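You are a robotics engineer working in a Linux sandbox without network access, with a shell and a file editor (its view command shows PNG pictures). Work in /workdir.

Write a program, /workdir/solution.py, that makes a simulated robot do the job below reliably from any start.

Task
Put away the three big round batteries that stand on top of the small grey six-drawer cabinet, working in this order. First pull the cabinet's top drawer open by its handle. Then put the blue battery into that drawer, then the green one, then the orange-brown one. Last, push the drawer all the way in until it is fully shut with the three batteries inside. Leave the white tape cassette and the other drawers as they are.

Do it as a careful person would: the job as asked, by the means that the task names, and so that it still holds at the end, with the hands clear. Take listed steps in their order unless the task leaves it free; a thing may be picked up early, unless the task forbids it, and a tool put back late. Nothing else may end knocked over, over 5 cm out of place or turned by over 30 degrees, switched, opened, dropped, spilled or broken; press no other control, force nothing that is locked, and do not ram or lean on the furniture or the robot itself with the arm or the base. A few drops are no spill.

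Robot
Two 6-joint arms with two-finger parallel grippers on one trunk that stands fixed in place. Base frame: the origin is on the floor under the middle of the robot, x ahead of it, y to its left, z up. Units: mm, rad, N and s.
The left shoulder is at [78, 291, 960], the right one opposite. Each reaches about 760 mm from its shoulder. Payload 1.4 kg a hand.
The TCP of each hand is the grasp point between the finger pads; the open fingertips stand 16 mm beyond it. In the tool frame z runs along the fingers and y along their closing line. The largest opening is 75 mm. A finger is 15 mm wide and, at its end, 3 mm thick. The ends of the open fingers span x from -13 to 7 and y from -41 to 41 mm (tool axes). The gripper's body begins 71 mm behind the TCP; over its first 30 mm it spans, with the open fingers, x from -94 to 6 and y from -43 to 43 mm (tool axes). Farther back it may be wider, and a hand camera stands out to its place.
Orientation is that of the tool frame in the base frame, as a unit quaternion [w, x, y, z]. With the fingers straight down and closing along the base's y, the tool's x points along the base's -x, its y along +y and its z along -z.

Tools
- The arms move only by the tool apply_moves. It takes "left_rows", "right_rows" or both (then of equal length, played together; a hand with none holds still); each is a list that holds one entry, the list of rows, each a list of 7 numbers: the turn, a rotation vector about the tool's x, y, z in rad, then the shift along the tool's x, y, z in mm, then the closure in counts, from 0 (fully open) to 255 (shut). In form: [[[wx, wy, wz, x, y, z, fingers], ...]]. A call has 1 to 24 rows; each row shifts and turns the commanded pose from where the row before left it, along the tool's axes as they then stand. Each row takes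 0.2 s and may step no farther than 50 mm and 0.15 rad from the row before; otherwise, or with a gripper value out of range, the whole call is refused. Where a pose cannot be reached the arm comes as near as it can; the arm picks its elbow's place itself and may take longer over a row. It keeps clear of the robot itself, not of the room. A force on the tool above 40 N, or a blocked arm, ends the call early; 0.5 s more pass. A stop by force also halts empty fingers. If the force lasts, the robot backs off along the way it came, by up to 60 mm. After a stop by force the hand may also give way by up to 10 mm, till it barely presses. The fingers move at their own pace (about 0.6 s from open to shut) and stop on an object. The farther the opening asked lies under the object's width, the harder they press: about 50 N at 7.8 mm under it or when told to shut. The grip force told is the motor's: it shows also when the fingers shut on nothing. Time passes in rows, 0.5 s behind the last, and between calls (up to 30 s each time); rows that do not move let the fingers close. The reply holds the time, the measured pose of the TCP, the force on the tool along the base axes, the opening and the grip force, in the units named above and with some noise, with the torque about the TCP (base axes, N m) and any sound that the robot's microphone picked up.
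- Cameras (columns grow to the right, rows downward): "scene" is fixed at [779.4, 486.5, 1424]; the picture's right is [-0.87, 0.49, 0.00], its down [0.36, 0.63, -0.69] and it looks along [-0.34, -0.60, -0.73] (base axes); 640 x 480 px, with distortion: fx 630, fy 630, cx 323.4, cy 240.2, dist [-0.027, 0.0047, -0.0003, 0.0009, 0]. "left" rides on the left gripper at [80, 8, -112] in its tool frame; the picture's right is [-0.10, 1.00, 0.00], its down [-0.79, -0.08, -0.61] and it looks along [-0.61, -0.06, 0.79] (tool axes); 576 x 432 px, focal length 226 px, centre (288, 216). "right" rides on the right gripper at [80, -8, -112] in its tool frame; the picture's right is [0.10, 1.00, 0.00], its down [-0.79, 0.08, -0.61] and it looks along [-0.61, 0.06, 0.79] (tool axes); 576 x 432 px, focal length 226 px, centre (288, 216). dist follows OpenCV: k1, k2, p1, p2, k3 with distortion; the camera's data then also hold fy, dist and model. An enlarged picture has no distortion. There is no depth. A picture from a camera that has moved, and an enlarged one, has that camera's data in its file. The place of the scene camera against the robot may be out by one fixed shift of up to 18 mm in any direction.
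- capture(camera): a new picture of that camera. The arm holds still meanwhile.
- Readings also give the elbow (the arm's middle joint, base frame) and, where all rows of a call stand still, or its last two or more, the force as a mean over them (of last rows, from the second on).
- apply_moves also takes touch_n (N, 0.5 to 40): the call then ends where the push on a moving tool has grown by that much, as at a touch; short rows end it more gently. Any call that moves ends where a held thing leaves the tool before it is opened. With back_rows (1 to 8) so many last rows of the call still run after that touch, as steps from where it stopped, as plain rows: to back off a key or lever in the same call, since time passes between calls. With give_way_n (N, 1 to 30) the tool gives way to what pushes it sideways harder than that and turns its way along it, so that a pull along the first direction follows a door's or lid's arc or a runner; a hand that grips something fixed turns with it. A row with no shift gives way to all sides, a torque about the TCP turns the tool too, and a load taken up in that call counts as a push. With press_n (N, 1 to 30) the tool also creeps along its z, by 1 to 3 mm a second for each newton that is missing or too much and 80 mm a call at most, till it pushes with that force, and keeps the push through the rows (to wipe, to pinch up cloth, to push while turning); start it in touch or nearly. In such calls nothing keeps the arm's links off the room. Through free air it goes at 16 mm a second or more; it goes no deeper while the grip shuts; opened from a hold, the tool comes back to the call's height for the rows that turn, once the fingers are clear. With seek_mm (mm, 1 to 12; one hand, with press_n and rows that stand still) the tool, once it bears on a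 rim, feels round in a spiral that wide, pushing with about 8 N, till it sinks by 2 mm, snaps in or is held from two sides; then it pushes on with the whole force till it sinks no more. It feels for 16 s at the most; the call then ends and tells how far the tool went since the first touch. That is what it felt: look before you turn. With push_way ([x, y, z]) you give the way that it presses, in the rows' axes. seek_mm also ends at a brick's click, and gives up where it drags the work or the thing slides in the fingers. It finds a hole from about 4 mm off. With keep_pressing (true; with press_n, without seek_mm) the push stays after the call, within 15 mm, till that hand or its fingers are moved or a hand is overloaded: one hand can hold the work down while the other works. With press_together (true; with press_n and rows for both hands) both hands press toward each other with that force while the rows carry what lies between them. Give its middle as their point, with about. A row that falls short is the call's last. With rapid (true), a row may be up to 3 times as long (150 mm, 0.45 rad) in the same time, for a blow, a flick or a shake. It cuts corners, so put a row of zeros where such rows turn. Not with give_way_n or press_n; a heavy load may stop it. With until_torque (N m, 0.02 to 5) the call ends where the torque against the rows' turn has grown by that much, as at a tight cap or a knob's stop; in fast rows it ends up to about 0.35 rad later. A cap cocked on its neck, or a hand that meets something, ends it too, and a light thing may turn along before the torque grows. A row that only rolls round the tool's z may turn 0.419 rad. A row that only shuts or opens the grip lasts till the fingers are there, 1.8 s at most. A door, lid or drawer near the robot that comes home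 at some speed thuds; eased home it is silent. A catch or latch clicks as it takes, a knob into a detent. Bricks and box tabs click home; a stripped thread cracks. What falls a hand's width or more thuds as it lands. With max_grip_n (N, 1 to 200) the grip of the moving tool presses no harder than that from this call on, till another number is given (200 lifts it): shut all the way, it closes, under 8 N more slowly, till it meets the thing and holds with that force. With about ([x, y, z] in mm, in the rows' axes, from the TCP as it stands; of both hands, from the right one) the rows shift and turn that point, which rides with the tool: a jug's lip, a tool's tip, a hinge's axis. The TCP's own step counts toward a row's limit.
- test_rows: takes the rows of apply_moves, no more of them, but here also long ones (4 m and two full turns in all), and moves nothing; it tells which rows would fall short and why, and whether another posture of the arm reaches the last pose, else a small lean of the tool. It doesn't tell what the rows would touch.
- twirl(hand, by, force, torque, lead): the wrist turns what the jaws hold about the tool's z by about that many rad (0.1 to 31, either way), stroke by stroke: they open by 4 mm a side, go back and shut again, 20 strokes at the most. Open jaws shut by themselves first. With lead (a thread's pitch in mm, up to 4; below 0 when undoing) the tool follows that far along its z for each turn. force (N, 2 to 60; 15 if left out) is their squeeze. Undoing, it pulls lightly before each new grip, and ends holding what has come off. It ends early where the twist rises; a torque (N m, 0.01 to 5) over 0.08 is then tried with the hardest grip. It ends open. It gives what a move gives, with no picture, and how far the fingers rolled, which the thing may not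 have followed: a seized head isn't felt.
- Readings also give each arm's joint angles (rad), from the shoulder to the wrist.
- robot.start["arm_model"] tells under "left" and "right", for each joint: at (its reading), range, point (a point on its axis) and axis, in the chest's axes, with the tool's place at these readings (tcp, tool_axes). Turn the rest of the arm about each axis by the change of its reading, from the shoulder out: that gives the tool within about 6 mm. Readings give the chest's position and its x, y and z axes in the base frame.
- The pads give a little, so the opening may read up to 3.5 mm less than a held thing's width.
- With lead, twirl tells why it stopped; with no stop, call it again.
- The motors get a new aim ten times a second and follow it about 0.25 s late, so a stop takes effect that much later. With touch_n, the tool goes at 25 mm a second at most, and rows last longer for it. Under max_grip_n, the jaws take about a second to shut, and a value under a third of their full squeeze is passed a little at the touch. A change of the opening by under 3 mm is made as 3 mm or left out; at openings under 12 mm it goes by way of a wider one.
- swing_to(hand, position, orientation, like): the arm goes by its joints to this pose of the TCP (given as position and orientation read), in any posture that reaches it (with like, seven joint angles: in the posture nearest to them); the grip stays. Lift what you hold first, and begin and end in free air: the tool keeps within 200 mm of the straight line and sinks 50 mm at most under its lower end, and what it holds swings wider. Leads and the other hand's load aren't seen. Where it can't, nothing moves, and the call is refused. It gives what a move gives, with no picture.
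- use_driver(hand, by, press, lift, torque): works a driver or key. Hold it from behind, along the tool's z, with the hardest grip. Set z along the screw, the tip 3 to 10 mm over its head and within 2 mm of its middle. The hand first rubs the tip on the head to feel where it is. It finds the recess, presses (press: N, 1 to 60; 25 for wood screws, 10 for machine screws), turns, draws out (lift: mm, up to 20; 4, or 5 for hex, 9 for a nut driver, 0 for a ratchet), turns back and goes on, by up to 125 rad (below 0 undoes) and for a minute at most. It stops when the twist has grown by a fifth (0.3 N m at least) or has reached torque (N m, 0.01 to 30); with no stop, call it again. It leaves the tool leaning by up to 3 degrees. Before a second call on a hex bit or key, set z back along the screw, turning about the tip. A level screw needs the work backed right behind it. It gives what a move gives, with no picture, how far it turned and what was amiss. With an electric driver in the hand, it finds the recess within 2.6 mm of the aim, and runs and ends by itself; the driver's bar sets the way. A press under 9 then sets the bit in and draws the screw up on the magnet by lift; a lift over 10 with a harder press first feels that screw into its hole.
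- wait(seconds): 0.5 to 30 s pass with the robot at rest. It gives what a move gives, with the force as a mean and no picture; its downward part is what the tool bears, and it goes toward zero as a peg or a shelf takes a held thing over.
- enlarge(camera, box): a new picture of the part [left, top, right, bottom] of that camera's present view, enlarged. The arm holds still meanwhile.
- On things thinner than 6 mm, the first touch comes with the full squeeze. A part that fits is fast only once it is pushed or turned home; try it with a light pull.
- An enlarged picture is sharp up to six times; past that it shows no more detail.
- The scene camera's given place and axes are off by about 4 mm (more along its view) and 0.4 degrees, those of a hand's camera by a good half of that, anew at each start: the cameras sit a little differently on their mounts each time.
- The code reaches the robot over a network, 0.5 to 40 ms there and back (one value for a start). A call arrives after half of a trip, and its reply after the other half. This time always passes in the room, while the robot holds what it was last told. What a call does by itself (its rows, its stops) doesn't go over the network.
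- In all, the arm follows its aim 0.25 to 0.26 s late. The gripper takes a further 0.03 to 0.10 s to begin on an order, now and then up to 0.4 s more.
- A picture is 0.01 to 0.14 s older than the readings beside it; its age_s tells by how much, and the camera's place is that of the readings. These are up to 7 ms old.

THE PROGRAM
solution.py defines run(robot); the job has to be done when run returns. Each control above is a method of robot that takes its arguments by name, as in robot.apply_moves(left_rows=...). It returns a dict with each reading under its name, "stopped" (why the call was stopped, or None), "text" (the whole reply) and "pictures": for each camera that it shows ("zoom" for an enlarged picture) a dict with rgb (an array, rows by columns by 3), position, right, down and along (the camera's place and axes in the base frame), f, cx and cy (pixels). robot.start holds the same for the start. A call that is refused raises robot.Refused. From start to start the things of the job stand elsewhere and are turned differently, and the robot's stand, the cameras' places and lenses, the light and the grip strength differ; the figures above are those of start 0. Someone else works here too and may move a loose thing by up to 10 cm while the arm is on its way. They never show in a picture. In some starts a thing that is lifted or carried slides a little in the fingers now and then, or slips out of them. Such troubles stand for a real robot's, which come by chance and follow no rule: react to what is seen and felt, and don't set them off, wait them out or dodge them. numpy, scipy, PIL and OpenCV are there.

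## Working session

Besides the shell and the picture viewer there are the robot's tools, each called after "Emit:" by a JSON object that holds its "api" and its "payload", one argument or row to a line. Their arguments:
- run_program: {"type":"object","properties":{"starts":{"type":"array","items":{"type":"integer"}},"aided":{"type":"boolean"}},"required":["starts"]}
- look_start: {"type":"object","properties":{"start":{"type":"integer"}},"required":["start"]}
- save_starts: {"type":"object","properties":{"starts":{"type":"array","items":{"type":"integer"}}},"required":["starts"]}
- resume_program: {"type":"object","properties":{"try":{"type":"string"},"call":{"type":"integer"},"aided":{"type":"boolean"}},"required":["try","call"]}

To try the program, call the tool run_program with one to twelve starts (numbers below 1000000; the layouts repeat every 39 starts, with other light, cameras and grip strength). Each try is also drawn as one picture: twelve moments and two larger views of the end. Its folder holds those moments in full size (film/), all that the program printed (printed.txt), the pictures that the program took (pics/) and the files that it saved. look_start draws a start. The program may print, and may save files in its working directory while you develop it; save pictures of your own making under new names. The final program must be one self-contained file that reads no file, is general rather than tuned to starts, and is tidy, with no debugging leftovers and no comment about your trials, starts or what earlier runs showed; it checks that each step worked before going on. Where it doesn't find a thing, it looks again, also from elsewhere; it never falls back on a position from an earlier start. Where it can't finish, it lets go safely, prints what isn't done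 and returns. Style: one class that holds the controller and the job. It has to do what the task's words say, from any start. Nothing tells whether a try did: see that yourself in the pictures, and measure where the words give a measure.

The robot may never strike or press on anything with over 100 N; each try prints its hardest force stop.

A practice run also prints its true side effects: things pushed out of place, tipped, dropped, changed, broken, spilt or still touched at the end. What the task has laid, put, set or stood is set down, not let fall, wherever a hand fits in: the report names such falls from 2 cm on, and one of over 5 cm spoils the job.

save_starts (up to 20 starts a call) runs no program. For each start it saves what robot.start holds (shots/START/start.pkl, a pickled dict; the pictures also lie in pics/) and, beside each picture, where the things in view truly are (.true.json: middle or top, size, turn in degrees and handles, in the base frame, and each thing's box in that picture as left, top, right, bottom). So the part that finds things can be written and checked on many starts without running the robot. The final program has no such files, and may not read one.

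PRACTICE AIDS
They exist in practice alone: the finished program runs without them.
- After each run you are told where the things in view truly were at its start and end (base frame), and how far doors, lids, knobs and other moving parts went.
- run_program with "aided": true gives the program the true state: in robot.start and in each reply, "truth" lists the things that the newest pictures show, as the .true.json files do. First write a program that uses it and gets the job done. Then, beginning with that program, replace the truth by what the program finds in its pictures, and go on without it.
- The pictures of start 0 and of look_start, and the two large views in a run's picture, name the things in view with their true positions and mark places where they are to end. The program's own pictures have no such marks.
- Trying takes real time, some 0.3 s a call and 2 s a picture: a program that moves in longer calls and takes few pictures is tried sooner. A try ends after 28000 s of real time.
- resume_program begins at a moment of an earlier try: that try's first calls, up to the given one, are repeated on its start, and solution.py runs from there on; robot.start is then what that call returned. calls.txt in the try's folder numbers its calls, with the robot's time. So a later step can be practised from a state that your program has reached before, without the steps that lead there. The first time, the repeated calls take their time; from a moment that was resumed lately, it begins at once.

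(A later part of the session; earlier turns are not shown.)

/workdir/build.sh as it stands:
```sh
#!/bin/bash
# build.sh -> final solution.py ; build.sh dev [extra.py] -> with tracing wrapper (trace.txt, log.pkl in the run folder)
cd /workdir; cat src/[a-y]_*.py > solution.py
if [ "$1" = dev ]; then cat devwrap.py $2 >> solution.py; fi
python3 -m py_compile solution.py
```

```bash
cd /workdir && cat src/h_job.py
```

```text
    # -------------------------------------------------------------- the job

    def lookout(self, hand, heading, target):
        """A high pose, with the elbow not behind the shoulder, from which a hand's camera
        looks at a point; all in the base frame."""
        spot = self.shoulder[hand] + turn_about(Z, heading) @ [self.LOOKOUT_REACH, 0, -40]
        out = target - spot
        tilt = np.arctan2(np.hypot(*out[:2]) + 120, 50 - out[2]) - np.radians(16)
        twist = (np.arctan2(out[1], out[0]) - heading + np.pi) % (2 * np.pi) - np.pi
        return pose(spot, aim(heading + np.clip(twist, -0.9, 0.9), np.clip(tilt, 0.1, 0.6)))

    def travel(self, hand, goal):
        """Move high over everything, and nearer the cabinet where the robot is in its own way."""
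        here = self.true_pose(hand)
        ways = [[goal], *([nudged(halfway(here, goal), by * X), goal] for by in (60, 130)),
                *([nudged(here, by * X), nudged(goal, by * X), goal] for by in (60, 130))]
        self.move(hand, next((way for way in ways if self.can_pass(hand, way)), [goal]))

    def park(self, hand, x=120.0, aside=290.0):
        """Raise an empty hand and take it back to where it overlooks the cabinet from its own side."""
        for forward in (0, 60, 140):
            height = self.true_pose(hand)[2, 3] - TOP
            if height < 115:
                self.shift(hand, [forward, 0, 145 - height], 30)
        self.opening[hand] = FULL_OPENING
        across = (aside if hand == "left" else -aside) - self.shoulder_at(hand)[1]
        heading = self.state[2] + np.arcsin(np.clip(across / self.LOOKOUT_REACH, -0.75, 0.75))
        goal = self.true_pose(hand, self.lookout(hand, heading, carry(self.cabinet(), [x, 0, TOP])))
        if not is_near(goal, self.true_pose(hand), 25, 0.08):
            self.travel(hand, goal)

    def find_cabinet(self):
        """Find the cabinet, and with it the errors of the cameras and the hands. Returns whether it was found."""
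        near = batteries_spot([make_view(self.robot.start["pictures"][name], name) for name in ("scene", *HANDS)])
        for swing, bearing in ((0, 0), (0.25, 0.6), (-0.25, -0.6), (0, 0)):
            target = turn_about(Z, bearing) @ [680, 0, TOP] if near is None else near
            for hand in HANDS:
                self.opening[hand] = FULL_OPENING
                out = target - self.shoulder[hand]
                self.play(hand, [self.lookout(hand, np.arctan2(out[1], out[0]) + swing, target)], 45)
            self.state, self.covariance = np.zeros(len(self.SIGMAS)), np.diag(self.SIGMAS ** 2)
            views = [self.picture(name, None if near is None else near, 800) for name in ("scene", *HANDS)]
            near = batteries_spot(views)
            if near is not None and self.agree_on_cabinet(views, near):
                return True
        return False

    def agree_on_cabinet(self, views, near):
        """Take the guess of the cabinet's place that the pictures bear out best; two must show it clearly."""
        best = (0, None, None)
        for view in views:
            for camera in cabinet_guesses(view, near, 0.007 if view["name"] == "scene" else 0.05)[:2]:
                axes = view["camera"][:3, :3] @ camera[:3, :3].T
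                heading = np.arctan2(axes[1, 0], axes[0, 0])
                self.state, self.covariance = np.zeros(len(self.SIGMAS)), np.diag(self.SIGMAS ** 2)
                self.state[:3] = *(view["camera"][:3, 3] - turn_about(Z, heading) @ camera[:3, 3])[:2], heading
                supports = [self.calibrate(view, camera)]
                if supports[0]:
                    supports += [self.calibrate(other) for other in views if other is not view]
                if sum(support > 60 for support in supports) >= 2 and sum(supports) > best[0]:
                    best = sum(supports), self.state, self.covariance
            if best[0] > 270:
                break
        if best[0]:
            _, self.state, self.covariance = best
        return bool(best[0])

    def take_handle(self, hand, roll, lean):
        """Shut the fingers on the handle's bar. Returns whether they have it."""
        grip = self.handle_pose(self.slide, roll, lean)
        above, clear, before = self.handle_approach(grip)
        self.opening[hand] = 40.0 if self.slide < 60 else 32.0
        self.travel(hand, above)
        self.look(hand)
        self.move(hand, [clear, before], 30)
        self.look(hand)
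        self.settle(hand, before, 3.0, 2)
        self.shift(hand, grip[:3, 3] - self.true_pose(hand)[:3, 3], 12)
        if self.settle(hand, grip, 3.0, 3) < 11 and abs(self.grip(hand, 0) - BAR) < 4:
            return True
        self.leave_handle(hand)
        return False

    def slide_in_hand(self, hand):
        tool = self.true_pose(hand)
        return -HANDLE_OUT - carry(tool, 2 * Z)[0]

    def leave_handle(self, hand):
        """Stop pulling or pushing, let go, and draw the fingers out upward."""
        lead = difference(self.command[hand], self.read_pose(hand))
        self.play(hand, [nudged(self.command[hand], -0.7 * lead[:3], -0.7 * lead[3:])])
        self.grip(hand, 36.0 if self.slide_in_hand(hand) < 60 else 30.0)
        above, clear, before = self.handle_approach(self.true_pose(hand))
        for corner, step in ((before, 14), (nudged(clear, 5 * Z), 20), (above, 30)):
            self.shift(hand, corner[:3, 3] - self.true_pose(hand)[:3, 3], step)

    def survey(self, x=120.0, aside=290.0):
        """Look at the cabinet with both hands out of the way. Returns the pictures."""
        for hand in HANDS:
            self.park(hand, x, aside)
        return self.look_round()

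    def unlatch(self, hand):
        """Pull harder step by step, steering the force along the runners. Returns whether the catch has let go."""
        step = np.array([-28.0, 0, -7])
        for _ in range(14):
            if self.slide_in_hand(hand) > self.CATCH_RANGE or self.shift(hand, step, 3):
                break
            force = self.reading[hand + "_ft_force"] @ self.cabinet()[:3, :3]
            step = np.r_[-9, np.clip(0.45 * force[1:], -7, 7)]
        return self.slide_in_hand(hand) > self.CATCH_RANGE

    def open_drawer(self):
        """Pull the drawer out as far as an arm can. Returns whether it is seen to be open wide enough."""
        self.note_things(self.survey())
        slides = np.r_[self.slide, np.arange(self.WIDE_OPEN + 10, max(self.slide, 85), -10)[::-1]]
        plan = self.plan_handle(slides)
        if plan is None or plan[3] < 3:
            return self.slide > self.OPEN_ENOUGH
        hand, roll, lean, count = plan
        wanted, felt = slides[count - 2], None
        if self.take_handle(hand, roll, lean):
            if self.unlatch(hand):
                slides = np.linspace(min(self.slide_in_hand(hand) + 35, wanted), wanted, 20)
                self.play(hand, self.as_read(hand, np.array([self.handle_pose(s, roll, lean) for s in slides])), 13)
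            self.slide = max(self.slide_in_hand(hand), 0)
            felt = self.slide if abs(self.width(hand) - BAR) < 4 and self.slide > self.CATCH_RANGE else None
            self.leave_handle(hand)
        seen = self.measure_slide(self.survey(-self.slide / 3))
        self.slide = felt if felt is not None and abs((seen or 0) - felt) > 10 else seen or 0.0
        return self.slide > max(wanted - 45, self.OPEN_ENOUGH)

    def is_stowed(self, name):
        """Look for a battery, again from other places if it isn't seen, and tell whether it is in the drawer.
        One that left the hand over the drawer may have rolled out of sight under the cabinet's top."""
        for x, aside in ((120, 290), (-self.slide / 2, 290), (120, 200), (0, 200)):
            if name in self.note_things(self.survey(x, aside)):
                return in_drawer(self.cells[name])
        if name in self.cells and -self.slide < self.cells[name][0, 3] < 0 and abs(self.cells[name][1, 3]) < INNER_Y:
            return True
        raise InterruptedError(f"the {name} battery is nowhere to be seen")

    def close_look(self, hand, name, doubt=5.0):
        """Correct the hand's place by how its camera sees a battery. Returns whether that is about where it was."""
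        cell = self.cells[name]
        view = self.picture(hand, cell[:3, 3], 110 + 6 * doubt)
        camera, blobs = self.camera_of(view), colour_blobs(view, COLOURS[name], self.grey[hand])[:3]
        view = self.hide_others(view, camera, name, blobs, np.linalg.norm((cell - camera)[:3, 3]) - CELL_RADIUS)
        freedoms = np.diag([doubt] * 3 + [0, 0, 0.3])[[0, 1, 2] if is_standing(cell) else [0, 1, 2, 5]]
        for blob in blobs:
            fit = fit_cell(view, camera, blob, cell, freedoms, self.slide)
            error = cell[:3, 3] - fit[:3, 3]
            if overlap(view, camera, blob, fit, self.slide) > 0.8 and np.linalg.norm(error) < 3.2 * doubt:
                self.sighted[hand] = self.sighted[hand] + self.cabinet()[:3, :3] @ error
                self.cells[name] = nudged(fit, error)
                return True
        return False

    def hover(self, plan):
        """Bring the hand over a battery and look again. Returns the plan as it then stands, None if it is void."""
        hand, name = plan.hand, plan.name
        for _ in range(3):
            hover = self.hover_over(hand, plan.tool)
            self.opening[hand] = plan.opening
            self.travel(hand, nudged(hover, max(min(self.true_pose(hand)[2, 3], TOP + 160) - hover[2, 3], 0) * Z))
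            self.move(hand, [hover])
            views = [self.look(hand), self.look("scene", np.array([DEPTH / 2, 0, TOP]), 600)]
            self.grey[hand], expected = grey_of(views[0], self.camera_of(views[0])), self.cells[name]
            if name not in self.note_things(views) or self.is_news(name, expected, 25):
                return None
            seen = self.close_look(hand, name)
            plan = self.plan_pick(name, [hand])
            if plan is None:
                return None
            if seen and is_near(self.hover_over(hand, plan.tool), self.true_pose(hand), 35, 0.25):
                return plan
        return None

    def shut_on(self, hand, name, firm):
        """Shut the fingers on a battery, lightly if only their ends reach it, and note the hold if they have it."""
        tool = self.true_pose(hand)
        wanted, held = width_across(tool, self.cells[name]), inverse(tool) @ self.cells[name]
        held[1, 3] = 0
        if not firm:
            self.grip(hand, wanted + 12)
        width = self.grip(hand, 0) if firm else self.grip(hand, wanted - 10, self.LIGHT_GRIP)
        if wanted - 8 < width < wanted + 4:
            self.hold = SimpleNamespace(hand=hand, name=name, cell=held, firm=firm)
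        else:
            self.grip(hand, FULL_OPENING)

    def lower_by_sight(self, plan, margin, outward):
        """With the arm kept stretched, bring the hand down round a battery. Returns whether it got there."""
        hand, grasp, sighted, before, blind = plan.hand, plan.tool, self.sighted[plan.hand], np.inf, 0
        for attempt in range(14):
            self.reading = self.robot.wait(seconds=0.5)
            self.sighted[hand] = sighted
            blind = 0 if self.close_look(hand, plan.name, 10) else blind + 1
            if blind > 1:
                break
            if blind:
                continue
            miss = self.true_pose(hand)[:3, 3] - grasp[:3, 3]
            aside, height = -miss @ grasp[:3, 1], miss[2]
            if abs(aside) < 2 + 0.15 * attempt and -7 < height < 1.5:
                return True
            drop = min(0.8 * height + 3 * np.sign(height) * (abs(height - before) < 0.7), 14) * (not -7 < height < 1.5)
            if height > 14:
                self.shift(hand, aside * grasp[:3, 1] - min(drop, height - 9) * Z + 15 * outward, 4, margin)
            else:
                self.bend_wrist(hand, aside, -drop, margin)
            before = height
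        return False

    def pick_stretched(self, plan):
        """Take a battery at the end of the arm's reach, where the readings are poor, and draw it back."""
        hand, grasp, sighted = plan.hand, plan.tool, self.sighted[plan.hand]
        outward, margin = unit((grasp[:3, 3] - self.shoulder_at(hand)) * [1, 1, 0]), self.stretch_limit(hand, grasp)[1]
        above = nudged(grasp, 32 * Z - 10 * outward, -0.035 * grasp[:3, 1])
        self.move(hand, [self.hover_over(hand, grasp), above], 15)
        self.shift(hand, 60 * outward, margin=margin)
        if self.lower_by_sight(plan, margin, outward):
            bite = plan.bite + difference(self.true_pose(hand), grasp)[:3] @ outward
            self.shut_on(hand, plan.name, bite > self.FIRM_BITE + 2)
        lead = difference(self.command[hand], self.read_pose(hand))[2]
        self.bend_wrist(hand, 0, 40, margin)
        self.shift(hand, max(22 - lead, 0) * Z - 30 * outward, 8)
        self.sighted[hand] = sighted

    def pick(self, first):
        """Try to take a battery; a miss is noted, so that the next plan differs."""
        plan = self.hover(first)
        if plan is not None:
            hand, grasp = plan.hand, plan.tool
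            self.opening[hand] = plan.opening
            if self.room(hand, grasp)[1] < self.LEAST_SLACK:
                self.pick_stretched(plan)
            else:
                self.move(hand, [self.hover_over(hand, grasp), nudged(grasp, 6 * Z)], 15)
                if self.close_look(hand, plan.name):
                    self.settle(hand, grasp)
                    self.shut_on(hand, plan.name, True)
        if not self.hold:
            self.misses.append(plan or first)

    def still_held(self):
        """Whether the battery is still in the fingers; notes how it sits in them now."""
        hold, hand = self.hold, self.hold.hand
        if self.width(hand) < 2 * CELL_RADIUS - 8.5:
            self.cells[hold.name], self.hold = self.true_pose(hand) @ hold.cell, None
            return False
        view = self.picture(hand, carry(self.true_pose(hand), hold.cell[:3, 3]), 150)
        freedoms = np.diag([6, 1.5, 6, 0, 0.15, 0])[[0, 1, 2, 4]]
        for blob in colour_blobs(view, COLOURS[hold.name], self.grey[hand])[:1]:
            fit = fit_cell(view, self.mount[hand], blob, hold.cell, freedoms, None)
            if overlap(view, self.mount[hand], blob, fit, None) > 0.8:
                hold.cell = fit
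        return True

    def height_held(self):
        """How far the held battery is above the cabinet's top."""
        return carry(self.true_pose(self.hold.hand), cell_balls(self.hold.cell)[:, :3])[:, 2].min() - TOP

    def plan_carry(self, levels):
        """Corners of a way to set the held battery down and its pose there, or None."""
        hand, name, held = self.hold.hand, self.hold.name, self.hold.cell
        tool = self.true_pose(hand)
        balls = np.concatenate([gripper_balls(hand, self.width(hand)), cell_balls(held)])
        start = nudged(tool, -self.height_held() * Z)
        for level in levels:
            plans = self.place_plans(hand, name, tool, tool @ held, self.release_opening(tool, tool @ held), level)
            for _, goal, cell in plans[:8]:
                way = self.route(hand, start, goal, balls, name)
                if way and self.can_pass(hand, [*way, way[-2]]):
                    return way, cell
        return None

    def set_down(self, cell):
        """Lower the held battery onto the place of `cell` till it bears, and let go."""
        hand, goal = self.hold.hand, cell @ inverse(self.hold.cell)
        near = nudged(goal, 10 * Z)
        self.move(hand, [near], 15)
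        self.settle(hand, near, 3.0, 2)
        drop = self.true_pose(hand)[2, 3] - goal[2, 3] - 1
        for by in (drop, 4, 4, 4, 4, 4):
            before = self.true_pose(hand)[2, 3]
            self.shift(hand, -by * Z, 4)
            after = self.true_pose(hand)[2, 3]
            if by != drop and before - after < by / 2 and after < goal[2, 3] + 5:
                break
        self.grip(hand, self.release_opening(self.true_pose(hand), cell))
        self.moved.append(self.hold.name)
        self.cells[self.hold.name], self.hold = cell, None

    def put(self, levels):
        """Carry the held battery to the first of these levels that it can be set down on with this grip."""
        hold, planned_for, cell = self.hold, None, self.cells[self.hold.name]
        for _ in range(3):
            if self.height_held() < self.RISES[0] - 8:
                self.shift(hold.hand, (self.RISES[0] + 8 - self.height_held()) * Z, 7)
        for _ in range(4):
            if not self.still_held():
                return
            if planned_for is not None and is_near(hold.cell, planned_for, 5, 0.08):
                break
            plan = self.plan_carry(levels)
            if plan is None:
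                break
            (way, cell), planned_for = plan, hold.cell
            self.move(hold.hand, way[:-1], 20)
            self.look(hold.hand)
        self.set_down(cell)

    def stow(self, name):
        """Bring a battery a step nearer to its place. Returns whether it is found to be in the drawer."""
        if not self.hold:
            if self.is_stowed(name):
                return True
            plan = self.next_pick(name)
            if plan is None:
                raise InterruptedError(f"the {name} battery cannot be reached")
            self.pick(plan)
        if self.hold:
            self.put((FLOOR, TOP) if self.hold.firm and self.hold.name == name else (TOP,))
        return False

    def shut_drawer(self):
        """Push the drawer home. Returns whether it was felt to stop there and is seen to be shut."""
        for hand in HANDS:
            self.park(hand)
        plan, home = self.plan_handle(np.linspace(self.slide, -10, 12)), False
        if plan is not None and self.take_handle(*plan[:3]):
            hand, roll, lean, _ = plan
            slides = np.r_[np.arange(self.slide, 30, -11), np.arange(min(self.slide, 30), -12, -4)]
            self.play(hand, self.as_read(hand, np.array([self.handle_pose(s, roll, lean) for s in slides])))
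            for _ in range(6):
                before = self.slide_in_hand(hand)
                stopped = self.shift(hand, 8 * X, 4)
                self.slide = max(self.slide_in_hand(hand), 0)
                home = self.slide < 3 and (bool(stopped) or before - self.slide_in_hand(hand) < 2.5)
                if home or stopped:
                    break
            self.leave_handle(hand)
        seen = self.measure_slide(self.survey())
        self.slide = seen or min(self.slide, PANEL)
        return home and seen is None

    def withdraw(self):
        """Lower what is held till it bears, let go, and take the hands clear."""
        if self.hold:
            hand = self.hold.hand
            for _ in range(20):
                if self.shift(hand, -10 * Z, 5) or difference(self.read_pose(hand), self.command[hand])[2] > 12:
                    break
            self.grip(hand, self.width(hand) + 15)
        for hand in HANDS:
            with contextlib.suppress(InterruptedError, self.robot.Refused):
                self.park(hand)

    def persist(self, attempt, tries):
        """Repeat an attempt till it tells that its step is done. Returns whether it is."""
        self.misses, self.moved = [], []
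        for _ in range(tries):
            try:
                if attempt():
                    return True
            except (InterruptedError, self.robot.Refused) as trouble:
                print(f"An attempt was broken off: {trouble}.")
        return False

    def run(self):
        if not self.find_cabinet():
            print("The cabinet was not found. Nothing is done.")
            return
        steps = [("open the top drawer", self.open_drawer, 5),
                 *((f"put the {name} battery in", functools.partial(self.stow, name), 12) for name in COLOURS),
                 ("shut the drawer", self.shut_drawer, 4)]
        for index, (step, attempt, tries) in enumerate(steps):
            if not self.persist(attempt, tries):
                self.withdraw()
                print(f"Not done: {'; '.join(step[0] for step in steps[index:])}.")
                return
            print(f"Done: {step}.")


def run(robot):
    BatteryJob(robot).run()
```

```bash
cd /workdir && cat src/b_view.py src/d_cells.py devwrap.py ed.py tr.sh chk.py
```

```text
# ------------------------------------------------------------------ pictures

def make_view(picture, name="scene"):
    """A picture freed of distortion, with its pinhole camera."""
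    rgb, f = np.asarray(picture["rgb"], np.uint8), float(picture["f"])
    centre = np.array([picture["cx"], picture["cy"]]) - 0.5
    if picture.get("dist") is not None and np.any(picture["dist"]):
        ideal = np.array([[f, 0, centre[0]], [0, f, centre[1]], [0, 0, 1]])
        real = ideal.copy()
        real[1, 1] = picture.get("fy", f)
        rgb = cv2.undistort(rgb, real, np.asarray(picture["dist"], float), None, ideal)
    axes = np.array([picture["right"], picture["down"], picture["along"]], float).T
    log = np.log(rgb.astype(np.float32) + 12)
    return {"name": name, "rgb": rgb, "f": f, "centre": centre,
            "camera": pose(picture["position"], Rotation.from_matrix(axes).as_matrix()),
            "tone": np.dstack([log.mean(axis=2), log[..., 0] - log[..., 2]]),
            "free": np.ones(rgb.shape[:2], bool)}


def project(view, camera, points):
    """Pixels of points; NaN for those behind the camera."""
    local = (np.asarray(points, float) - camera[:3, 3]) @ camera[:3, :3]
    return pixels_of(view, local)


def pixels_of(view, local):
    depth = np.where(local[..., 2:] > 15, local[..., 2:], np.nan)
    return view["centre"] + view["f"] * local[..., :2] / depth


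def ray(view, camera, pixel):
    flat = (np.asarray(pixel, float) - view["centre"]) / view["f"]
    return unit(np.concatenate([flat, np.ones_like(flat[..., :1])], -1) @ camera[:3, :3].T)


def in_sight(view, pixels, margin=3):
    """Which pixels lie in the free part of the picture, and their rows and columns."""
    height, width = view["free"].shape
    col, row = np.moveaxis(np.nan_to_num(pixels, nan=-1e3), -1, 0)
    inside = (col > margin) & (col < width - 1 - margin) & (row > margin) & (row < height - 1 - margin)
    col, row = (np.where(inside, v + 0.5, 0).astype(int) for v in (col, row))
    return inside & view["free"][row, col], row, col


def sample(image, pixels):
    flat = np.nan_to_num(pixels).astype(np.float32).reshape(len(pixels), -1, 2)
    values = cv2.remap(image, flat, None, cv2.INTER_LINEAR, borderMode=cv2.BORDER_REPLICATE)
    return values.reshape(pixels.shape[:-1] + image.shape[2:])


# ------------------------------------------------------------------ seeing the batteries
# A battery is a pose: the origin in the middle of its coloured band, z along its axis.

DIRECTIONS = np.array([[np.cos(a), np.sin(a)] for a in np.arange(32) * np.pi / 16])


def grey_of(view, camera=None):
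    """The colour that grey has in this picture: that of the cabinet's top, else of the whole."""
    pixels = view["rgb"][view["free"]][::7]
    if camera is not None:
        spots = grid(np.arange(10, DEPTH, 12), np.arange(-130, 131, 12), [TOP])
        ok, row, col = in_sight(view, project(view, camera, spots))
        if ok.sum() > 150:
            pixels = view["rgb"][row[ok], col[ok]]
    shares = np.median(pixels / (pixels.sum(axis=1, keepdims=True) + 1.0), axis=0)
    return shares / shares.mean() * max(np.median(pixels), 60)


def colour_blobs(view, colour, grey):
    """The outlines of the patches of one colour, each as the corners of its convex hull."""
    light = cv2.GaussianBlur(view["rgb"].astype(np.float32), (0, 0), 0.7) / grey.astype(np.float32)
    offset = (light - light.mean(axis=2, keepdims=True)) / (light.sum(axis=2, keepdims=True) + 0.1)
    wanted = np.array(colour) - 1 / 3
    amount = offset @ unit(wanted)
    mask = (amount > 0.42 * np.linalg.norm(wanted)) & (amount > 0.94 * np.linalg.norm(offset, axis=2))
    mask = cv2.medianBlur((mask & view["free"]).astype(np.uint8), 3)
    count, labels = cv2.connectedComponents(cv2.dilate(mask, np.ones((7, 7))))
    labels *= mask
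    areas = np.bincount(labels.ravel(), minlength=count)
    largest = [k for k in 1 + np.argsort(-areas[1:])[:12] if areas[k] >= 20]
    return [cv2.convexHull(cv2.findNonZero((labels == k).astype(np.uint8)))[:, 0].astype(float) for k in largest]


def blob_spot(view, camera, blob, height):
    """Where the middle of a blob lies if it is at that height, and its area there in mm2."""
    way = ray(view, camera, (blob.min(0) + blob.max(0)) / 2)
    distance = (height - camera[2, 3]) / way[2] if abs(way[2]) > 0.02 else -1
    if distance < 30:
        return np.full(3, np.inf), 0.0
    slant = way @ camera[:3, 2]
    area = cv2.contourArea(blob.astype(np.float32)) * (distance / view["f"]) ** 2 * slant ** 3
    return camera[:3, 3] + distance * way, area


def band_points(cell, eye, rings=2):
    """Points on the side of a battery's band that faces the eye."""
    local = (eye - cell[:3, 3]) @ cell[:3, :3]
    spread = np.arccos(min(BAND_RADIUS / max(np.hypot(*local[:2]), 1e-6), 0.999))
    angles = np.arctan2(local[1], local[0]) + np.linspace(-spread, spread, 21)
    ring = BAND_RADIUS * np.c_[np.cos(angles), np.sin(angles), 0 * angles]
    return carry(cell, np.concatenate([ring + z * Z for z in np.linspace(-BAND_HALF, BAND_HALF, rings)]))


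def overlap(view, camera, blob, cell, slide):
    """How well a blob covers what can be seen of a battery's band, from 0 to 1."""
    points = band_points(cell, camera[:3, 3], rings=9)
    pixels = project(view, camera, points)
    seen = in_sight(view, pixels, 0)[0] & ~hidden(camera[:3, 3], points, slide)
    if seen.mean() < 0.15:
        return 0.0
    model, blob = cv2.convexHull(pixels[seen].astype(np.float32)), cv2.convexHull(blob.astype(np.float32))
    shared = cv2.intersectConvexConvex(model, blob)[0]
    return min(shared / (cv2.contourArea(model) + cv2.contourArea(blob) - shared + 1e-6), 1.0)


def fit_cell(view, camera, blob, cell, freedoms, slide):
    """Move a battery till its band's outline meets the blob's.

    Each row of `freedoms` is a shift and a turn by which the battery may well be off."""
    eye = camera[:3, 3]
    outline = (blob @ DIRECTIONS.T).max(0) + 0.9
    clear = in_sight(view, blob[(blob @ DIRECTIONS.T).argmax(0)] + 3 * DIRECTIONS, 0)[0]

    def moved(amounts):
        change = amounts @ freedoms
        return nudged(cell, change[:3], change[3:])

    def extents(points):
        return np.nan_to_num(project(view, camera, points) @ DIRECTIONS.T, nan=-1e3)

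    def misfit(amounts, weights):
        return np.r_[(extents(band_points(moved(amounts), eye)).max(0) - outline) * weights, amounts]

    amounts = np.zeros(len(freedoms))
    for scale in (50.0, 3.0, 1.5):
        points = band_points(moved(amounts), eye)
        reached = extents(points)
        extremes = points[reached.argmax(0)]
        use = clear & in_sight(view, project(view, camera, extremes), 0)[0] & ~hidden(eye, extremes, slide)
        weights = 0.35 * use / np.hypot(1, (reached.max(0) - outline) / scale)
        amounts = least_squares(misfit, amounts, args=(weights,), max_nfev=8).x
    return moved(amounts)


def is_standing(cell):
    return abs(cell[2, 2]) > 0.7


def width_across(tool, cell):
    """How wide a battery is between a tool's fingers."""
    return CELL_LENGTH if abs(tool[:3, 1] @ cell[:3, 2]) > 0.7 else 2 * CELL_RADIUS


def in_drawer(cell):
    return cell[2, 3] < DRAWER_TOP


def rest_height(standing):
    """The height of the band's middle over what a battery rests on."""
    return BAND_MIDDLE if standing else CELL_RADIUS


def over(level, spot, slide, margin):
    """Whether a spot lies over the cabinet's top or over the open part of the drawer."""
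    low, high, half = (0, DEPTH, HALF_WIDTH) if level == TOP else (PANEL - slide, 60, INNER_Y)
    return ((spot[..., 0] > low - margin) & (spot[..., 0] < high + margin)
            & (np.abs(spot[..., 1]) < half + margin))


def cell_guesses(view, camera, blobs, slide):
    """Batteries at rest that could explain the blobs."""
    guesses = []
    for blob, level in itertools.product(blobs, (TOP, FLOOR) if slide > 50 else (TOP,)):
        for standing in (True, False):
            spot, area = blob_spot(view, camera, blob, level + rest_height(standing))
            if not (150 < area < 3000 and over(level, spot, slide, 40)):
                continue
            freedoms = np.diag([30, 30, 1.5, 0, 0, 0.6])[[0, 1, 2] if standing else [0, 1, 2, 5]]
            fits = [fit_cell(view, camera, blob, pose(spot, axes), freedoms, slide)
                    for axes in ([np.eye(3)] if standing else aim(np.radians([0, 45, 90, 135]), np.pi / 2))]
            match, cell = max(((overlap(view, camera, blob, c, slide), c) for c in fits), key=lambda m: m[0])
            if match > 0.55 and over(level, cell[:3, 3], slide, 3):
                guesses.append(cell)
                if match > 0.92:
                    break
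    return guesses


def batteries_spot(views):
    """Roughly where the batteries stand in the base frame: the best group of patches of their colours and size."""
    found = []
    for view, (name, colour) in itertools.product(views, COLOURS.items()):
        for blob in colour_blobs(view, colour, grey_of(view)):
            spot, area = blob_spot(view, view["camera"], blob, TOP + BAND_MIDDLE)
            if 400 < area < 1800 and spot[0] > 200 and np.hypot(*spot[:2]) < 1100:
                found.append(((view["name"], name), spot))
    groups = [{key: other for key, other in sorted(found, key=lambda f: -np.linalg.norm(f[1] - spot))
               if np.linalg.norm(other - spot) < 260} for _, spot in found]
    group = max(groups, key=len, default={})
    return np.mean(list(group.values()), axis=0) if len(group) >= 2 else None




# ======== dev wrapper (never in the final program)
import pickle, time, traceback
np.set_printoptions(precision=1,suppress=True,linewidth=170)
class Spy:
    def __init__(s,robot):
        s.r=robot; s.start=robot.start; s.Refused=robot.Refused; s.log=[]; s.truth={}; s.n=0; s.f=open('trace.txt','w'); s.job=None; s.C=None; s.note(robot.start); s.tc=[]; s.moves=[]
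    def p(s,*a): print(*a,file=s.f,flush=True)
    def note(s,r):
        t=r.get('truth') or []
        for x in t:
            if x['name']=='top manuals cabinet drawer':
                a=-np.array(x['axis']); a/=np.linalg.norm(a); o=np.array(x['handles'][0])+(40+x['now'])*a; o[2]=0
                if s.C is None: s.C=pose(o,turn(np.arctan2(a[1],a[0])*Z))
                s.truth['slide']=x['now']
        c=[x for x in t if x['name']=='d cell']
        if c and s.C is not None: s.truth['cells']=[(*carry(inverse(s.C),x['centre']).round().astype(int).tolist(),x['tilt']) for x in c]
    def __getattr__(s,k):
        def call(**a):
            r=getattr(s.r,k)(**a); s.n+=1; old=str(s.truth); s.note(r); j=s.job
            import sys; f=sys._getframe(1); st=[]
            while f:
                if f.f_code.co_name not in('w','run','persist','<listcomp>') and 'self' in f.f_locals and f.f_locals['self'] is j: st.append(f.f_code.co_name)
                f=f.f_back
            st='<'.join(x for x in st if x not in('play','picture'))
            if k=='apply_moves':
                h='left' if 'left_rows' in a else 'right'; q0=j.read_pose(h); j.reading=r; T=j.true_pose(h); c=j.command[h]; cs=[c]
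                for w in a[h+'_rows'][0]: c=c@pose(w[3:6],turn(w[:3])); cs.append(c)
                s.moves.append(dict(n=s.n,h=h,st=st,before=q0,cmds=np.array(cs),read=j.read_pose(h),q=r[h+'_joint angles'],F=r[h+'_ft_force']))
                ex=[l for l in r['text'].split('\n') if not l.startswith(('left_','right_','chest','time','stops so far')) and 'joints allow' not in l]
                s.p(s.n,r['time'],h[0],len(a[h+'_rows'][0]),st,T[:3,3],'F',np.round(r[h+'_ft_force']).astype(int),'w',r[h+'_width'],*ex)
            elif k=='test_rows' and 'every row' not in r['text']: s.p(s.n,'test',list(a)[0][0],r['text'][r['text'].find('(row'):][:50])
            for c,p in (r.get('pictures') or {}).items():
                q=dict(p); q['rgb']=cv2.imencode('.webp',p['rgb'],[cv2.IMWRITE_WEBP_QUALITY,97])[1]
                s.log.append(dict(n=s.n,cam=a.get('camera',c),pic=q,st=st,truth=dict(s.truth),state=j.state.copy(),cov=j.covariance.copy(),slide=j.slide,cells=dict(j.cells),holding=j.hold and (j.hold.hand,j.hold.cell),sighted=dict(j.sighted),read={x:y for x,y in j.reading.items() if x not in('pictures','text','truth')}))
            if str(s.truth)!=old: s.p('   TRUTH',s.n,s.truth)
            return r
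        return call
def run(robot):
    s=Spy(robot); j=s.job=BatteryJob(s); s.p('   TRUTH',s.truth)
    def wrap(name,fmt):
        if not hasattr(j,name): return
        g=getattr(j,name)
        def w(*a,**k):
            t=time.process_time(); r=g(*a,**k); o=fmt(r,*a)
            if o is not None: s.p('  >',name,o,f'{time.process_time()-t:.1f}s')
            return r
        setattr(j,name,w)
    def cs(c): return f"{(c[:3,3]-6.5*c[:3,2]*is_standing(c))}{'' if is_standing(c) else ' L'+str(round(np.degrees(np.arctan2(c[1,2],c[0,2]))))}"
    def ts(T): return f"{T[:3,3]} az {np.degrees(np.arctan2(-T[0,1],T[1,1])):.0f} tilt {np.degrees(np.arccos(-T[2,2])):.0f}"
    def cal(r,v,*a):
        return f"{s.n} {v['name']} {r:.0f} "+(f"{j.state[j.PARTS[v['name']]][6:9]} {np.degrees(j.state[j.PARTS[v['name']]][:6])}" if v['name']!='scene' else '')
    wrap('calibrate',cal)
    wrap('find_cabinet',lambda r:f"{j.state[:2]} {np.degrees(j.state[2]):.1f} err {difference(j.cabinet(),s.C)[:2] if s.C is not None else ''}")
    wrap('note_things',lambda r,*a:' '.join(f"{n[0]}{'' if n in r else '?'}{cs(c)}" for n,c in j.cells.items())+f' cass {j.cassette}')
    wrap('close_look',lambda r,h,n,*a:f'{r} {ts(j.true_pose(h))} s {j.sighted[h]}')
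    wrap('plan_pick',lambda r,*a:r and f'{r.hand} {ts(r.tool)} bite {r.bite:.0f} open {r.opening:.0f} room {j.room(r.hand,r.tool)[1]:.0f} lim {np.array(j.stretch_limit(r.hand,r.tool)[1:])} {r.name[0]} m{r.merit:.0f}' or 'None')
    wrap('plan_handle',lambda r,sl:r and f'{r[0]} {np.degrees(r[1:3])} {sl[r[3]-1]}' or 'None')
    wrap('measure_slide',lambda r,*a:f'{r}')
    wrap('plan_carry',lambda r,*a:r and f'{ts(r[0][-1])} via {r[0][1][:3,3]} cell {cs(r[1])}' or 'None')
    wrap('still_held',lambda r,*a:f"{r} "+(f"{j.hold.cell[:3,3]} tilt {np.degrees(np.arctan2(j.hold.cell[0,2],-j.hold.cell[2,2])):.1f}" if j.hold else ''))
    exec(DEV_HOOK,globals(),dict(j=j,s=s))
    try: j.run()
    except Exception: s.p(traceback.format_exc()); print(traceback.format_exc()[-600:])
    finally: pickle.dump(dict(log=s.log,moves=s.moves,C=s.C,mount=j.mount,shoulder=j.shoulder),open('log.pkl','wb'))
DEV_HOOK=''
def sub(f,a,b):
    f='src/'+f if not f.startswith(('src','dev','/')) else f
    s=open(f).read(); assert s.count(a)==1,(f,s.count(a),a); open(f,'w').write(s.replace(a,b))
def block(f,start,end,new):
    f='src/'+f; s=open(f).read(); a=s.index(start); b=s.index(end,a+1) if end else len(s); open(f,'w').write(s[:a]+new+s[b:])
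#!/bin/bash
# tr.sh run from to : trace lines
sed -n "${2:-1},${3:-999}p" runs/$1/trace.txt | sed -e 's/np.float64//g; s/ hand out of reach, approached as far as the arm can//; s/<is_stowed<stow//; s/<stow//; s/<survey//; s/  */ /g; s/ [0-9]*\.[0-9]s$//' | awk '/TRUTH/{k=$0; sub(/TRUTH [0-9]+/,"",k); sub(/.slide.: [-0-9.]+,/,"",k); if(k==p && !ENVIRON["ALL"])next; p=k}1' | cut -c1-${W:-190}
import sys,glob,re,numpy as np
for d in sorted(glob.glob(f'runs/{sys.argv[1]}*'),key=lambda p:int(p.split('start')[1].split('_')[0])):
    T=open(d+'/trace.txt').read().split('\n'); o=[]; last=None; sl=0; first=None; picks=[]; weak=0; fmax=0; catch=[[0,0]]
    for l in T:
        if 'TRUTH' in l:
            t=eval(l[l.index('{'):]); c=t.get('cells'); sl=t.get('slide',0)
            if c:
                first=first or c
                if last and len(c)==len(last)==3:
                    for k,(a,b) in enumerate(zip(last,c)):
                        if abs(b[3]-a[3])>8: o.append(f'{l.split()[1]}:{"bgo"[k]} tilt {b}')
                        elif np.abs(np.subtract(a,b)[:3]).max()>8 and not re.search('put|set_down|shut_dr|shift<pick_str',prev): o.append(f'{l.split()[1]}:{"bgo"[k]} moved {a[:3]}->{b[:3]}')
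                last=c
            continue
        if l[:1].isdigit():
            prev=l; m=re.search(r' w [\d.]+ (.*)',l)
            if m and m.group(1).strip() not in('heard: click',): o.append(l.split()[0]+':'+l.split()[4][:18]+' '+re.sub(r'.* hand out of reach.*?\(','',m.group(1))[:70])
            m=re.search(r'F \[(.*?)\]',l)
            if m: fmax=max(fmax,np.linalg.norm([float(x) for x in m.group(1).split()]))
            if 'shift<unlatch' in l: catch.append(abs(np.array([float(x) for x in m.group(1).split()]))[:2]); 
            if 'grip<shut_on' in l and float(l.split(' w ')[1].split()[0])<40: picks.append(pp+':'+l.split(' w ')[1].split()[0])
        if '> plan_pick' in l:
            m=re.search(r'(\w)\w+ \[.*az (\S+) tilt (\S+) bite (\S+) open (\d+) room (\S+)',l); pp=f'{m[1]}{m[3]}'+('' if m[4]=='16' else f'b{m[4]}')+('' if m[5]=='75' else 'n')+('S' if float(m[6])<3.5 else '') if m else None
        if '> calibrate' in l and l.split()[4]=='0' and int(l.split()[2])>5: weak+=1
        if re.search(r'> (close_look|still_held) False|> (plan_\w+) None|Traceback',l): o.append(prev.split()[0]+':'+' '.join(l.split()[1:3]))
        if '> measure_slide' in l and (abs(float(l.split()[2].replace('None','0'))-sl)>3): o.append(f'slide {l.split()[2]} vs {sl}')
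    ok=last and len(last)==3 and all(c[2]<560 and c[2]>525 for c in last) and sl<1
    print(d[5:],'OK' if ok else f'?? {sl} {last}',picks,f'weak{weak} F{fmax:.0f} catch{np.linalg.norm(catch,axis=1).max():.0f}/{len(catch)-1}',*o[:12],sep=' | ')
```

```bash
cd /workdir && ./build.sh && wc solution.py && cat x6.py x7.py
```

```text
 1537  9685 81552 solution.py
def exact(s,j,name):
    t=[x for x in j.reading['truth'] if x['name']=='d cell']
    ps=[carry(inverse(s.C),x['centre']) for x in t]; i=np.argmin([np.linalg.norm(p-j.cells[name][:3,3]) for p in ps])
    return ps[i],t[i]['tilt']
def goto(j,hand,name,tilt,bite,depth,lat=0):
    j.note_things([j.picture('scene',np.array([200,0,TOP]),600),j.picture(hand)])
    c=j.cells[name]; ax=aim(j.heading_to(hand,c[:3,3]),np.radians(tilt)); out=unit(ax[:,2]*[1,1,0])
    T=pose(c[:3,3]+(CELL_LENGTH-BAND_MIDDLE-depth)*Z+bite*out-16*ax[:,2]+lat*ax[:,1],ax)
    j.move(hand,[T],10)
    for _ in range(3):
        ok=j.close_look(hand,name,6)
        if np.linalg.norm(difference(T,j.true_pose(hand))[:3])<1.0: break
        j.settle(hand,T,0.8,3)
    tip=carry(j.true_pose(hand),16*Z)-c[:3,3]
    return out,ax[:,1],f"{ok} bite {tip@out:5.1f} depth {CELL_LENGTH-BAND_MIDDLE-tip[2]:4.1f} lat {tip@ax[:,1]:4.1f}"
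def exp(j,s):
    hand,name='right','blue'
    j.find_cabinet(); j.note_things(j.survey()); v=j.look(hand); j.grey[hand]=grey_of(v,j.camera_of(v))
    c=j.cells[name]; ax=aim(j.heading_to(hand,c[:3,3]),np.radians(70))
    j.travel(hand,j.hover_over(hand,pose(c[:3,3]-16*ax[:,2]+15*Z,ax))); j.look(hand); j.opening[hand]=58
    for depth,bite in [(3,0),(3,-3),(3,-6),(0,3),(0,0),(0,-3),(-2,2),(8,-4),(8,-7),(8,-10),(13,-4),(13,-7),(13,-10),(5,-8)]:
        out,side,txt=goto(j,hand,name,70,bite,depth)
        p0,_=exact(s,j,name); j.grip(hand,43); w=j.grip(hand,27,7); f=j.reading[hand+'_finger_force']; p1,t1=exact(s,j,name)
        
        j.shift(hand,8*Z-10*out,4); p2,t2=exact(s,j,name); w3=j.width(hand)
        j.shift(hand,-8*Z+(10*out if w3>29 else 0),4); j.grip(hand,58)
        print(txt,f'| w {w} {w3} f {f} shut {(p1-p0)@out:.1f},{(p1-p0)@side:.1f} t{t1} lift {(p2-p1)@out:.1f},{p2[2]-650:.1f} t{t2}')
        if exact(s,j,name)[1]>20 or txt[0]=='F': break
DEV_HOOK='j.run=lambda j=j,s=s: exp(j,s)'
def bread(j,h): return j.reading[h+'_joint angles'][3]-FOREARM_BEND
def exp(j,s):
    j.find_cabinet(); j.note_things(j.survey())
    name,hand=max(((n,min(HANDS,key=lambda h:np.linalg.norm((c[:3,3]-j.shoulder_at(h))[:2]))) for n,c in j.cells.items()),key=lambda a:np.linalg.norm((j.cells[a[0]][:3,3]-j.shoulder_at(a[1]))[:2]))
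    v=j.look(hand); j.grey[hand]=grey_of(v,j.camera_of(v))
    c=j.cells[name]; ax=aim(j.heading_to(hand,c[:3,3]),np.radians(70)); out=unit(ax[:,2]*[1,1,0])
    g=pose(c[:3,3]+(CELL_LENGTH-BAND_MIDDLE-4)*Z-16*ax[:,2],ax)
    j.travel(hand,nudged(g,90*Z-60*out)); j.look(hand)
    j.move(hand,[nudged(g,25*Z-40*out)],15); j.close_look(hand,name,8); base=j.sighted[hand]
    j.shift(hand,80*out,margin=4)
    def rep():
        j.reading=s.wait(seconds=1.0); j.sighted[hand]=np.zeros(3)+rep.last; ok=j.close_look(hand,name,10); rep.last=j.sighted[hand]
        tip=carry(j.true_pose(hand),16*Z)-j.cells[name][:3,3]; a,st,_=arm_posture(j.shoulder[hand],j.command[hand]); q=j.reading[hand+'_joint angles']
        print(f"m {FULL_STRETCH-st:5.2f} b {bread(j,hand):.3f} q2 {q[1]:.3f} bite {tip@out:5.1f} z {tip[2]-23.3:5.1f}",'' if ok else '?',end=' | ')
    rep.last=base; rep()
    for d in [1,.8,.6,.4,.3,.2,.2,.2,.2,.2,.2,.2,.2,.2,.2,.2]:
        cmd=j.command[hand]; w=cmd[:3,3]-cmd[:3,:3]@(TCP_FROM_WRIST+74*Z)
        j.play(hand,[nudged(cmd,d*unit(w-j.shoulder[hand]))],margin=-9); rep()
        if bread(j,hand)<-0.03: break
DEV_HOOK='j.run=lambda j=j,s=s: exp(j,s)'
```

Emit:
{"api": "run_program", "payload": {
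  "starts": [41,42,43]
}}

```text
start 41: the program ran to its end; ended at 222 s after 173 calls; force stops 0; side effects: none; picture: runs/045_start41/film.png
truly, at the start (base frame, mm): top manuals cabinet drawer middle [578.0, 338.0, 537.0], slid to 0.0 (shut 0.0, open 315.0); d cell middle [699.0, 334.0, 650.0], turned -75.0 degrees; d cell middle [656.0, 535.0, 650.0], turned -49.0 degrees; d cell middle [554.0, 392.0, 650.0], turned -119.0 degrees
truly, at the end (base frame, mm): top manuals cabinet drawer middle [578.0, 338.0, 537.0], slid to 0.0 (shut 0.0, open 315.0); d cell middle [579.0, 408.0, 545.0], turned -97.0 degrees; d cell middle [672.0, 357.0, 545.0], turned -47.0 degrees; d cell middle [615.0, 290.0, 545.0], turned -172.0 degrees
truly, parts that move: top manuals cabinet drawer slides from 0 (shut) to 315 (open) mm: 0 at the start, 0 to 248.5 on the way, 0 at the end; second manuals cabinet drawer slides from 0 (shut) to 315 (open) mm: 0 at the start, 0 to 0 on the way, 0 at the end; third manuals cabinet drawer slides from 0 (shut) to 315 (open) mm: 0 at the start, 0 to 0 on the way, 0 at the end; fourth manuals cabinet drawer slides from 0 (shut) to 315 (open) mm: 0 at the start, 0 to 0 on the way, 0 at the end; fifth manuals cabinet drawer slides from 0 (shut) to 315 (open) mm: 0 at the start, 0 to 0 on the way, 0 at the end; dehumidifier power button slides from 0 (shut) to 4 (open) mm: -0 at the start, -0 to -0 on the way, -0 at the end
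Done: open the top drawer.
Done: put the blue battery in.
Done: put the green battery in.
Done: put the orange-brown battery in.
Done: shut the drawer.

start 42: the program ran to its end; ended at 218 s after 173 calls; force stops 0; side effects: none; picture: runs/045_start42/film.png
truly, at the start (base frame, mm): top manuals cabinet drawer middle [748.0, -20.0, 537.0], slid to 0.0 (shut 0.0, open 315.0); d cell middle [647.0, -50.0, 650.0], turned 157.0 degrees; d cell middle [709.0, -135.0, 650.0], turned -45.0 degrees; d cell middle [692.0, 32.0, 650.0], turned -157.0 degrees; dehumidifier power button middle [662.0, -465.0, 920.0], slid to -0.0 (shut 0.0, open 4.0)
truly, at the end (base frame, mm): top manuals cabinet drawer middle [748.0, -20.0, 537.0], slid to 0.0 (shut 0.0, open 315.0); d cell middle [829.0, 26.0, 545.0], turned 160.0 degrees; d cell middle [842.0, -44.0, 545.0], turned -60.0 degrees; d cell middle [743.0, 2.0, 545.0], turned 151.0 degrees; dehumidifier power button middle [662.0, -465.0, 920.0], slid to -0.0 (shut 0.0, open 4.0); furnace burner door middle [348.0, 593.0, 1160.0], turned to 0.0 degrees (shut 0.0, open 100.0)
truly, parts that move: top manuals cabinet drawer slides from 0 (shut) to 315 (open) mm: 0 at the start, 0 to 246 on the way, 0 at the end; dehumidifier power button slides from 0 (shut) to 4 (open) mm: -0 at the start, -0 to -0 on the way, -0 at the end; second manuals cabinet drawer slides from 0 (shut) to 315 (open) mm: 0 at the start, 0 to 0 on the way, 0 at the end; third manuals cabinet drawer slides from 0 (shut) to 315 (open) mm: 0 at the start, 0 to 0 on the way, 0 at the end; furnace burner door turns from 0 (shut) to 100 (open) degrees: 0 at the start, 0 to 0 on the way, 0 at the end; fourth manuals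 cabinet drawer slides from 0 (shut) to 315 (open) mm: 0 at the start, 0 to 0 on the way, 0 at the end; fifth manuals cabinet drawer slides from 0 (shut) to 315 (open) mm: 0 at the start, 0 to 0 on the way, 0 at the end; furnace service switch turns from 0 (shut) to 50 (open) degrees: 50 at the start, 50 to 50 on the way, 50 at the end
Done: open the top drawer.
Done: put the blue battery in.
Done: put the green battery in.
Done: put the orange-brown battery in.
Done: shut the drawer.

start 43: the program ran to its end; ended at 236 s after 182 calls; force stops 0; side effects: none; picture: runs/045_start43/film.png
truly, at the start (base frame, mm): top manuals cabinet drawer middle [698.0, -70.0, 537.0], slid to 0.0 (shut 0.0, open 315.0); d cell middle [686.0, -143.0, 650.0], turned 17.0 degrees; d cell middle [688.0, -67.0, 650.0], turned 143.0 degrees; d cell middle [595.0, -109.0, 650.0], turned -177.0 degrees; dehumidifier power button middle [612.0, -515.0, 920.0], slid to -0.0 (shut 0.0, open 4.0)
truly, at the end (base frame, mm): top manuals cabinet drawer middle [698.0, -70.0, 537.0], slid to 0.0 (shut 0.0, open 315.0); d cell middle [695.0, -74.0, 545.0], turned -138.0 degrees; dehumidifier power button middle [612.0, -515.0, 920.0], slid to -0.0 (shut 0.0, open 4.0); furnace service switch middle [475.0, 498.0, 780.0], turned to 50.0 degrees (shut 0.0, open 50.0); furnace burner door middle [298.0, 543.0, 1160.0], turned to 0.0 degrees (shut 0.0, open 100.0)
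truly, parts that move: top manuals cabinet drawer slides from 0 (shut) to 315 (open) mm: 0 at the start, 0 to 246 on the way, 0 at the end; dehumidifier power button slides from 0 (shut) to 4 (open) mm: -0 at the start, -0 to -0 on the way, -0 at the end; furnace service switch turns from 0 (shut) to 50 (open) degrees: 50 at the start, 50 to 50 on the way, 50 at the end; second manuals cabinet drawer slides from 0 (shut) to 315 (open) mm: 0 at the start, 0 to 0 on the way, 0 at the end; third manuals cabinet drawer slides from 0 (shut) to 315 (open) mm: 0 at the start, 0 to 0 on the way, 0 at the end; fourth manuals cabinet drawer slides from 0 (shut) to 315 (open) mm: 0 at the start, 0 to 0 on the way, 0 at the end; fifth manuals cabinet drawer slides from 0 (shut) to 315 (open) mm: 0 at the start, 0 to 0 on the way, 0 at the end; furnace burner door turns from 0 (shut) to 100 (open) degrees: 0 at the start, 0 to 0 on the way, 0 at the end
Done: open the top drawer.
Done: put the blue battery in.
Done: put the green battery in.
Done: put the orange-brown battery in.
Done: shut the drawer.
```

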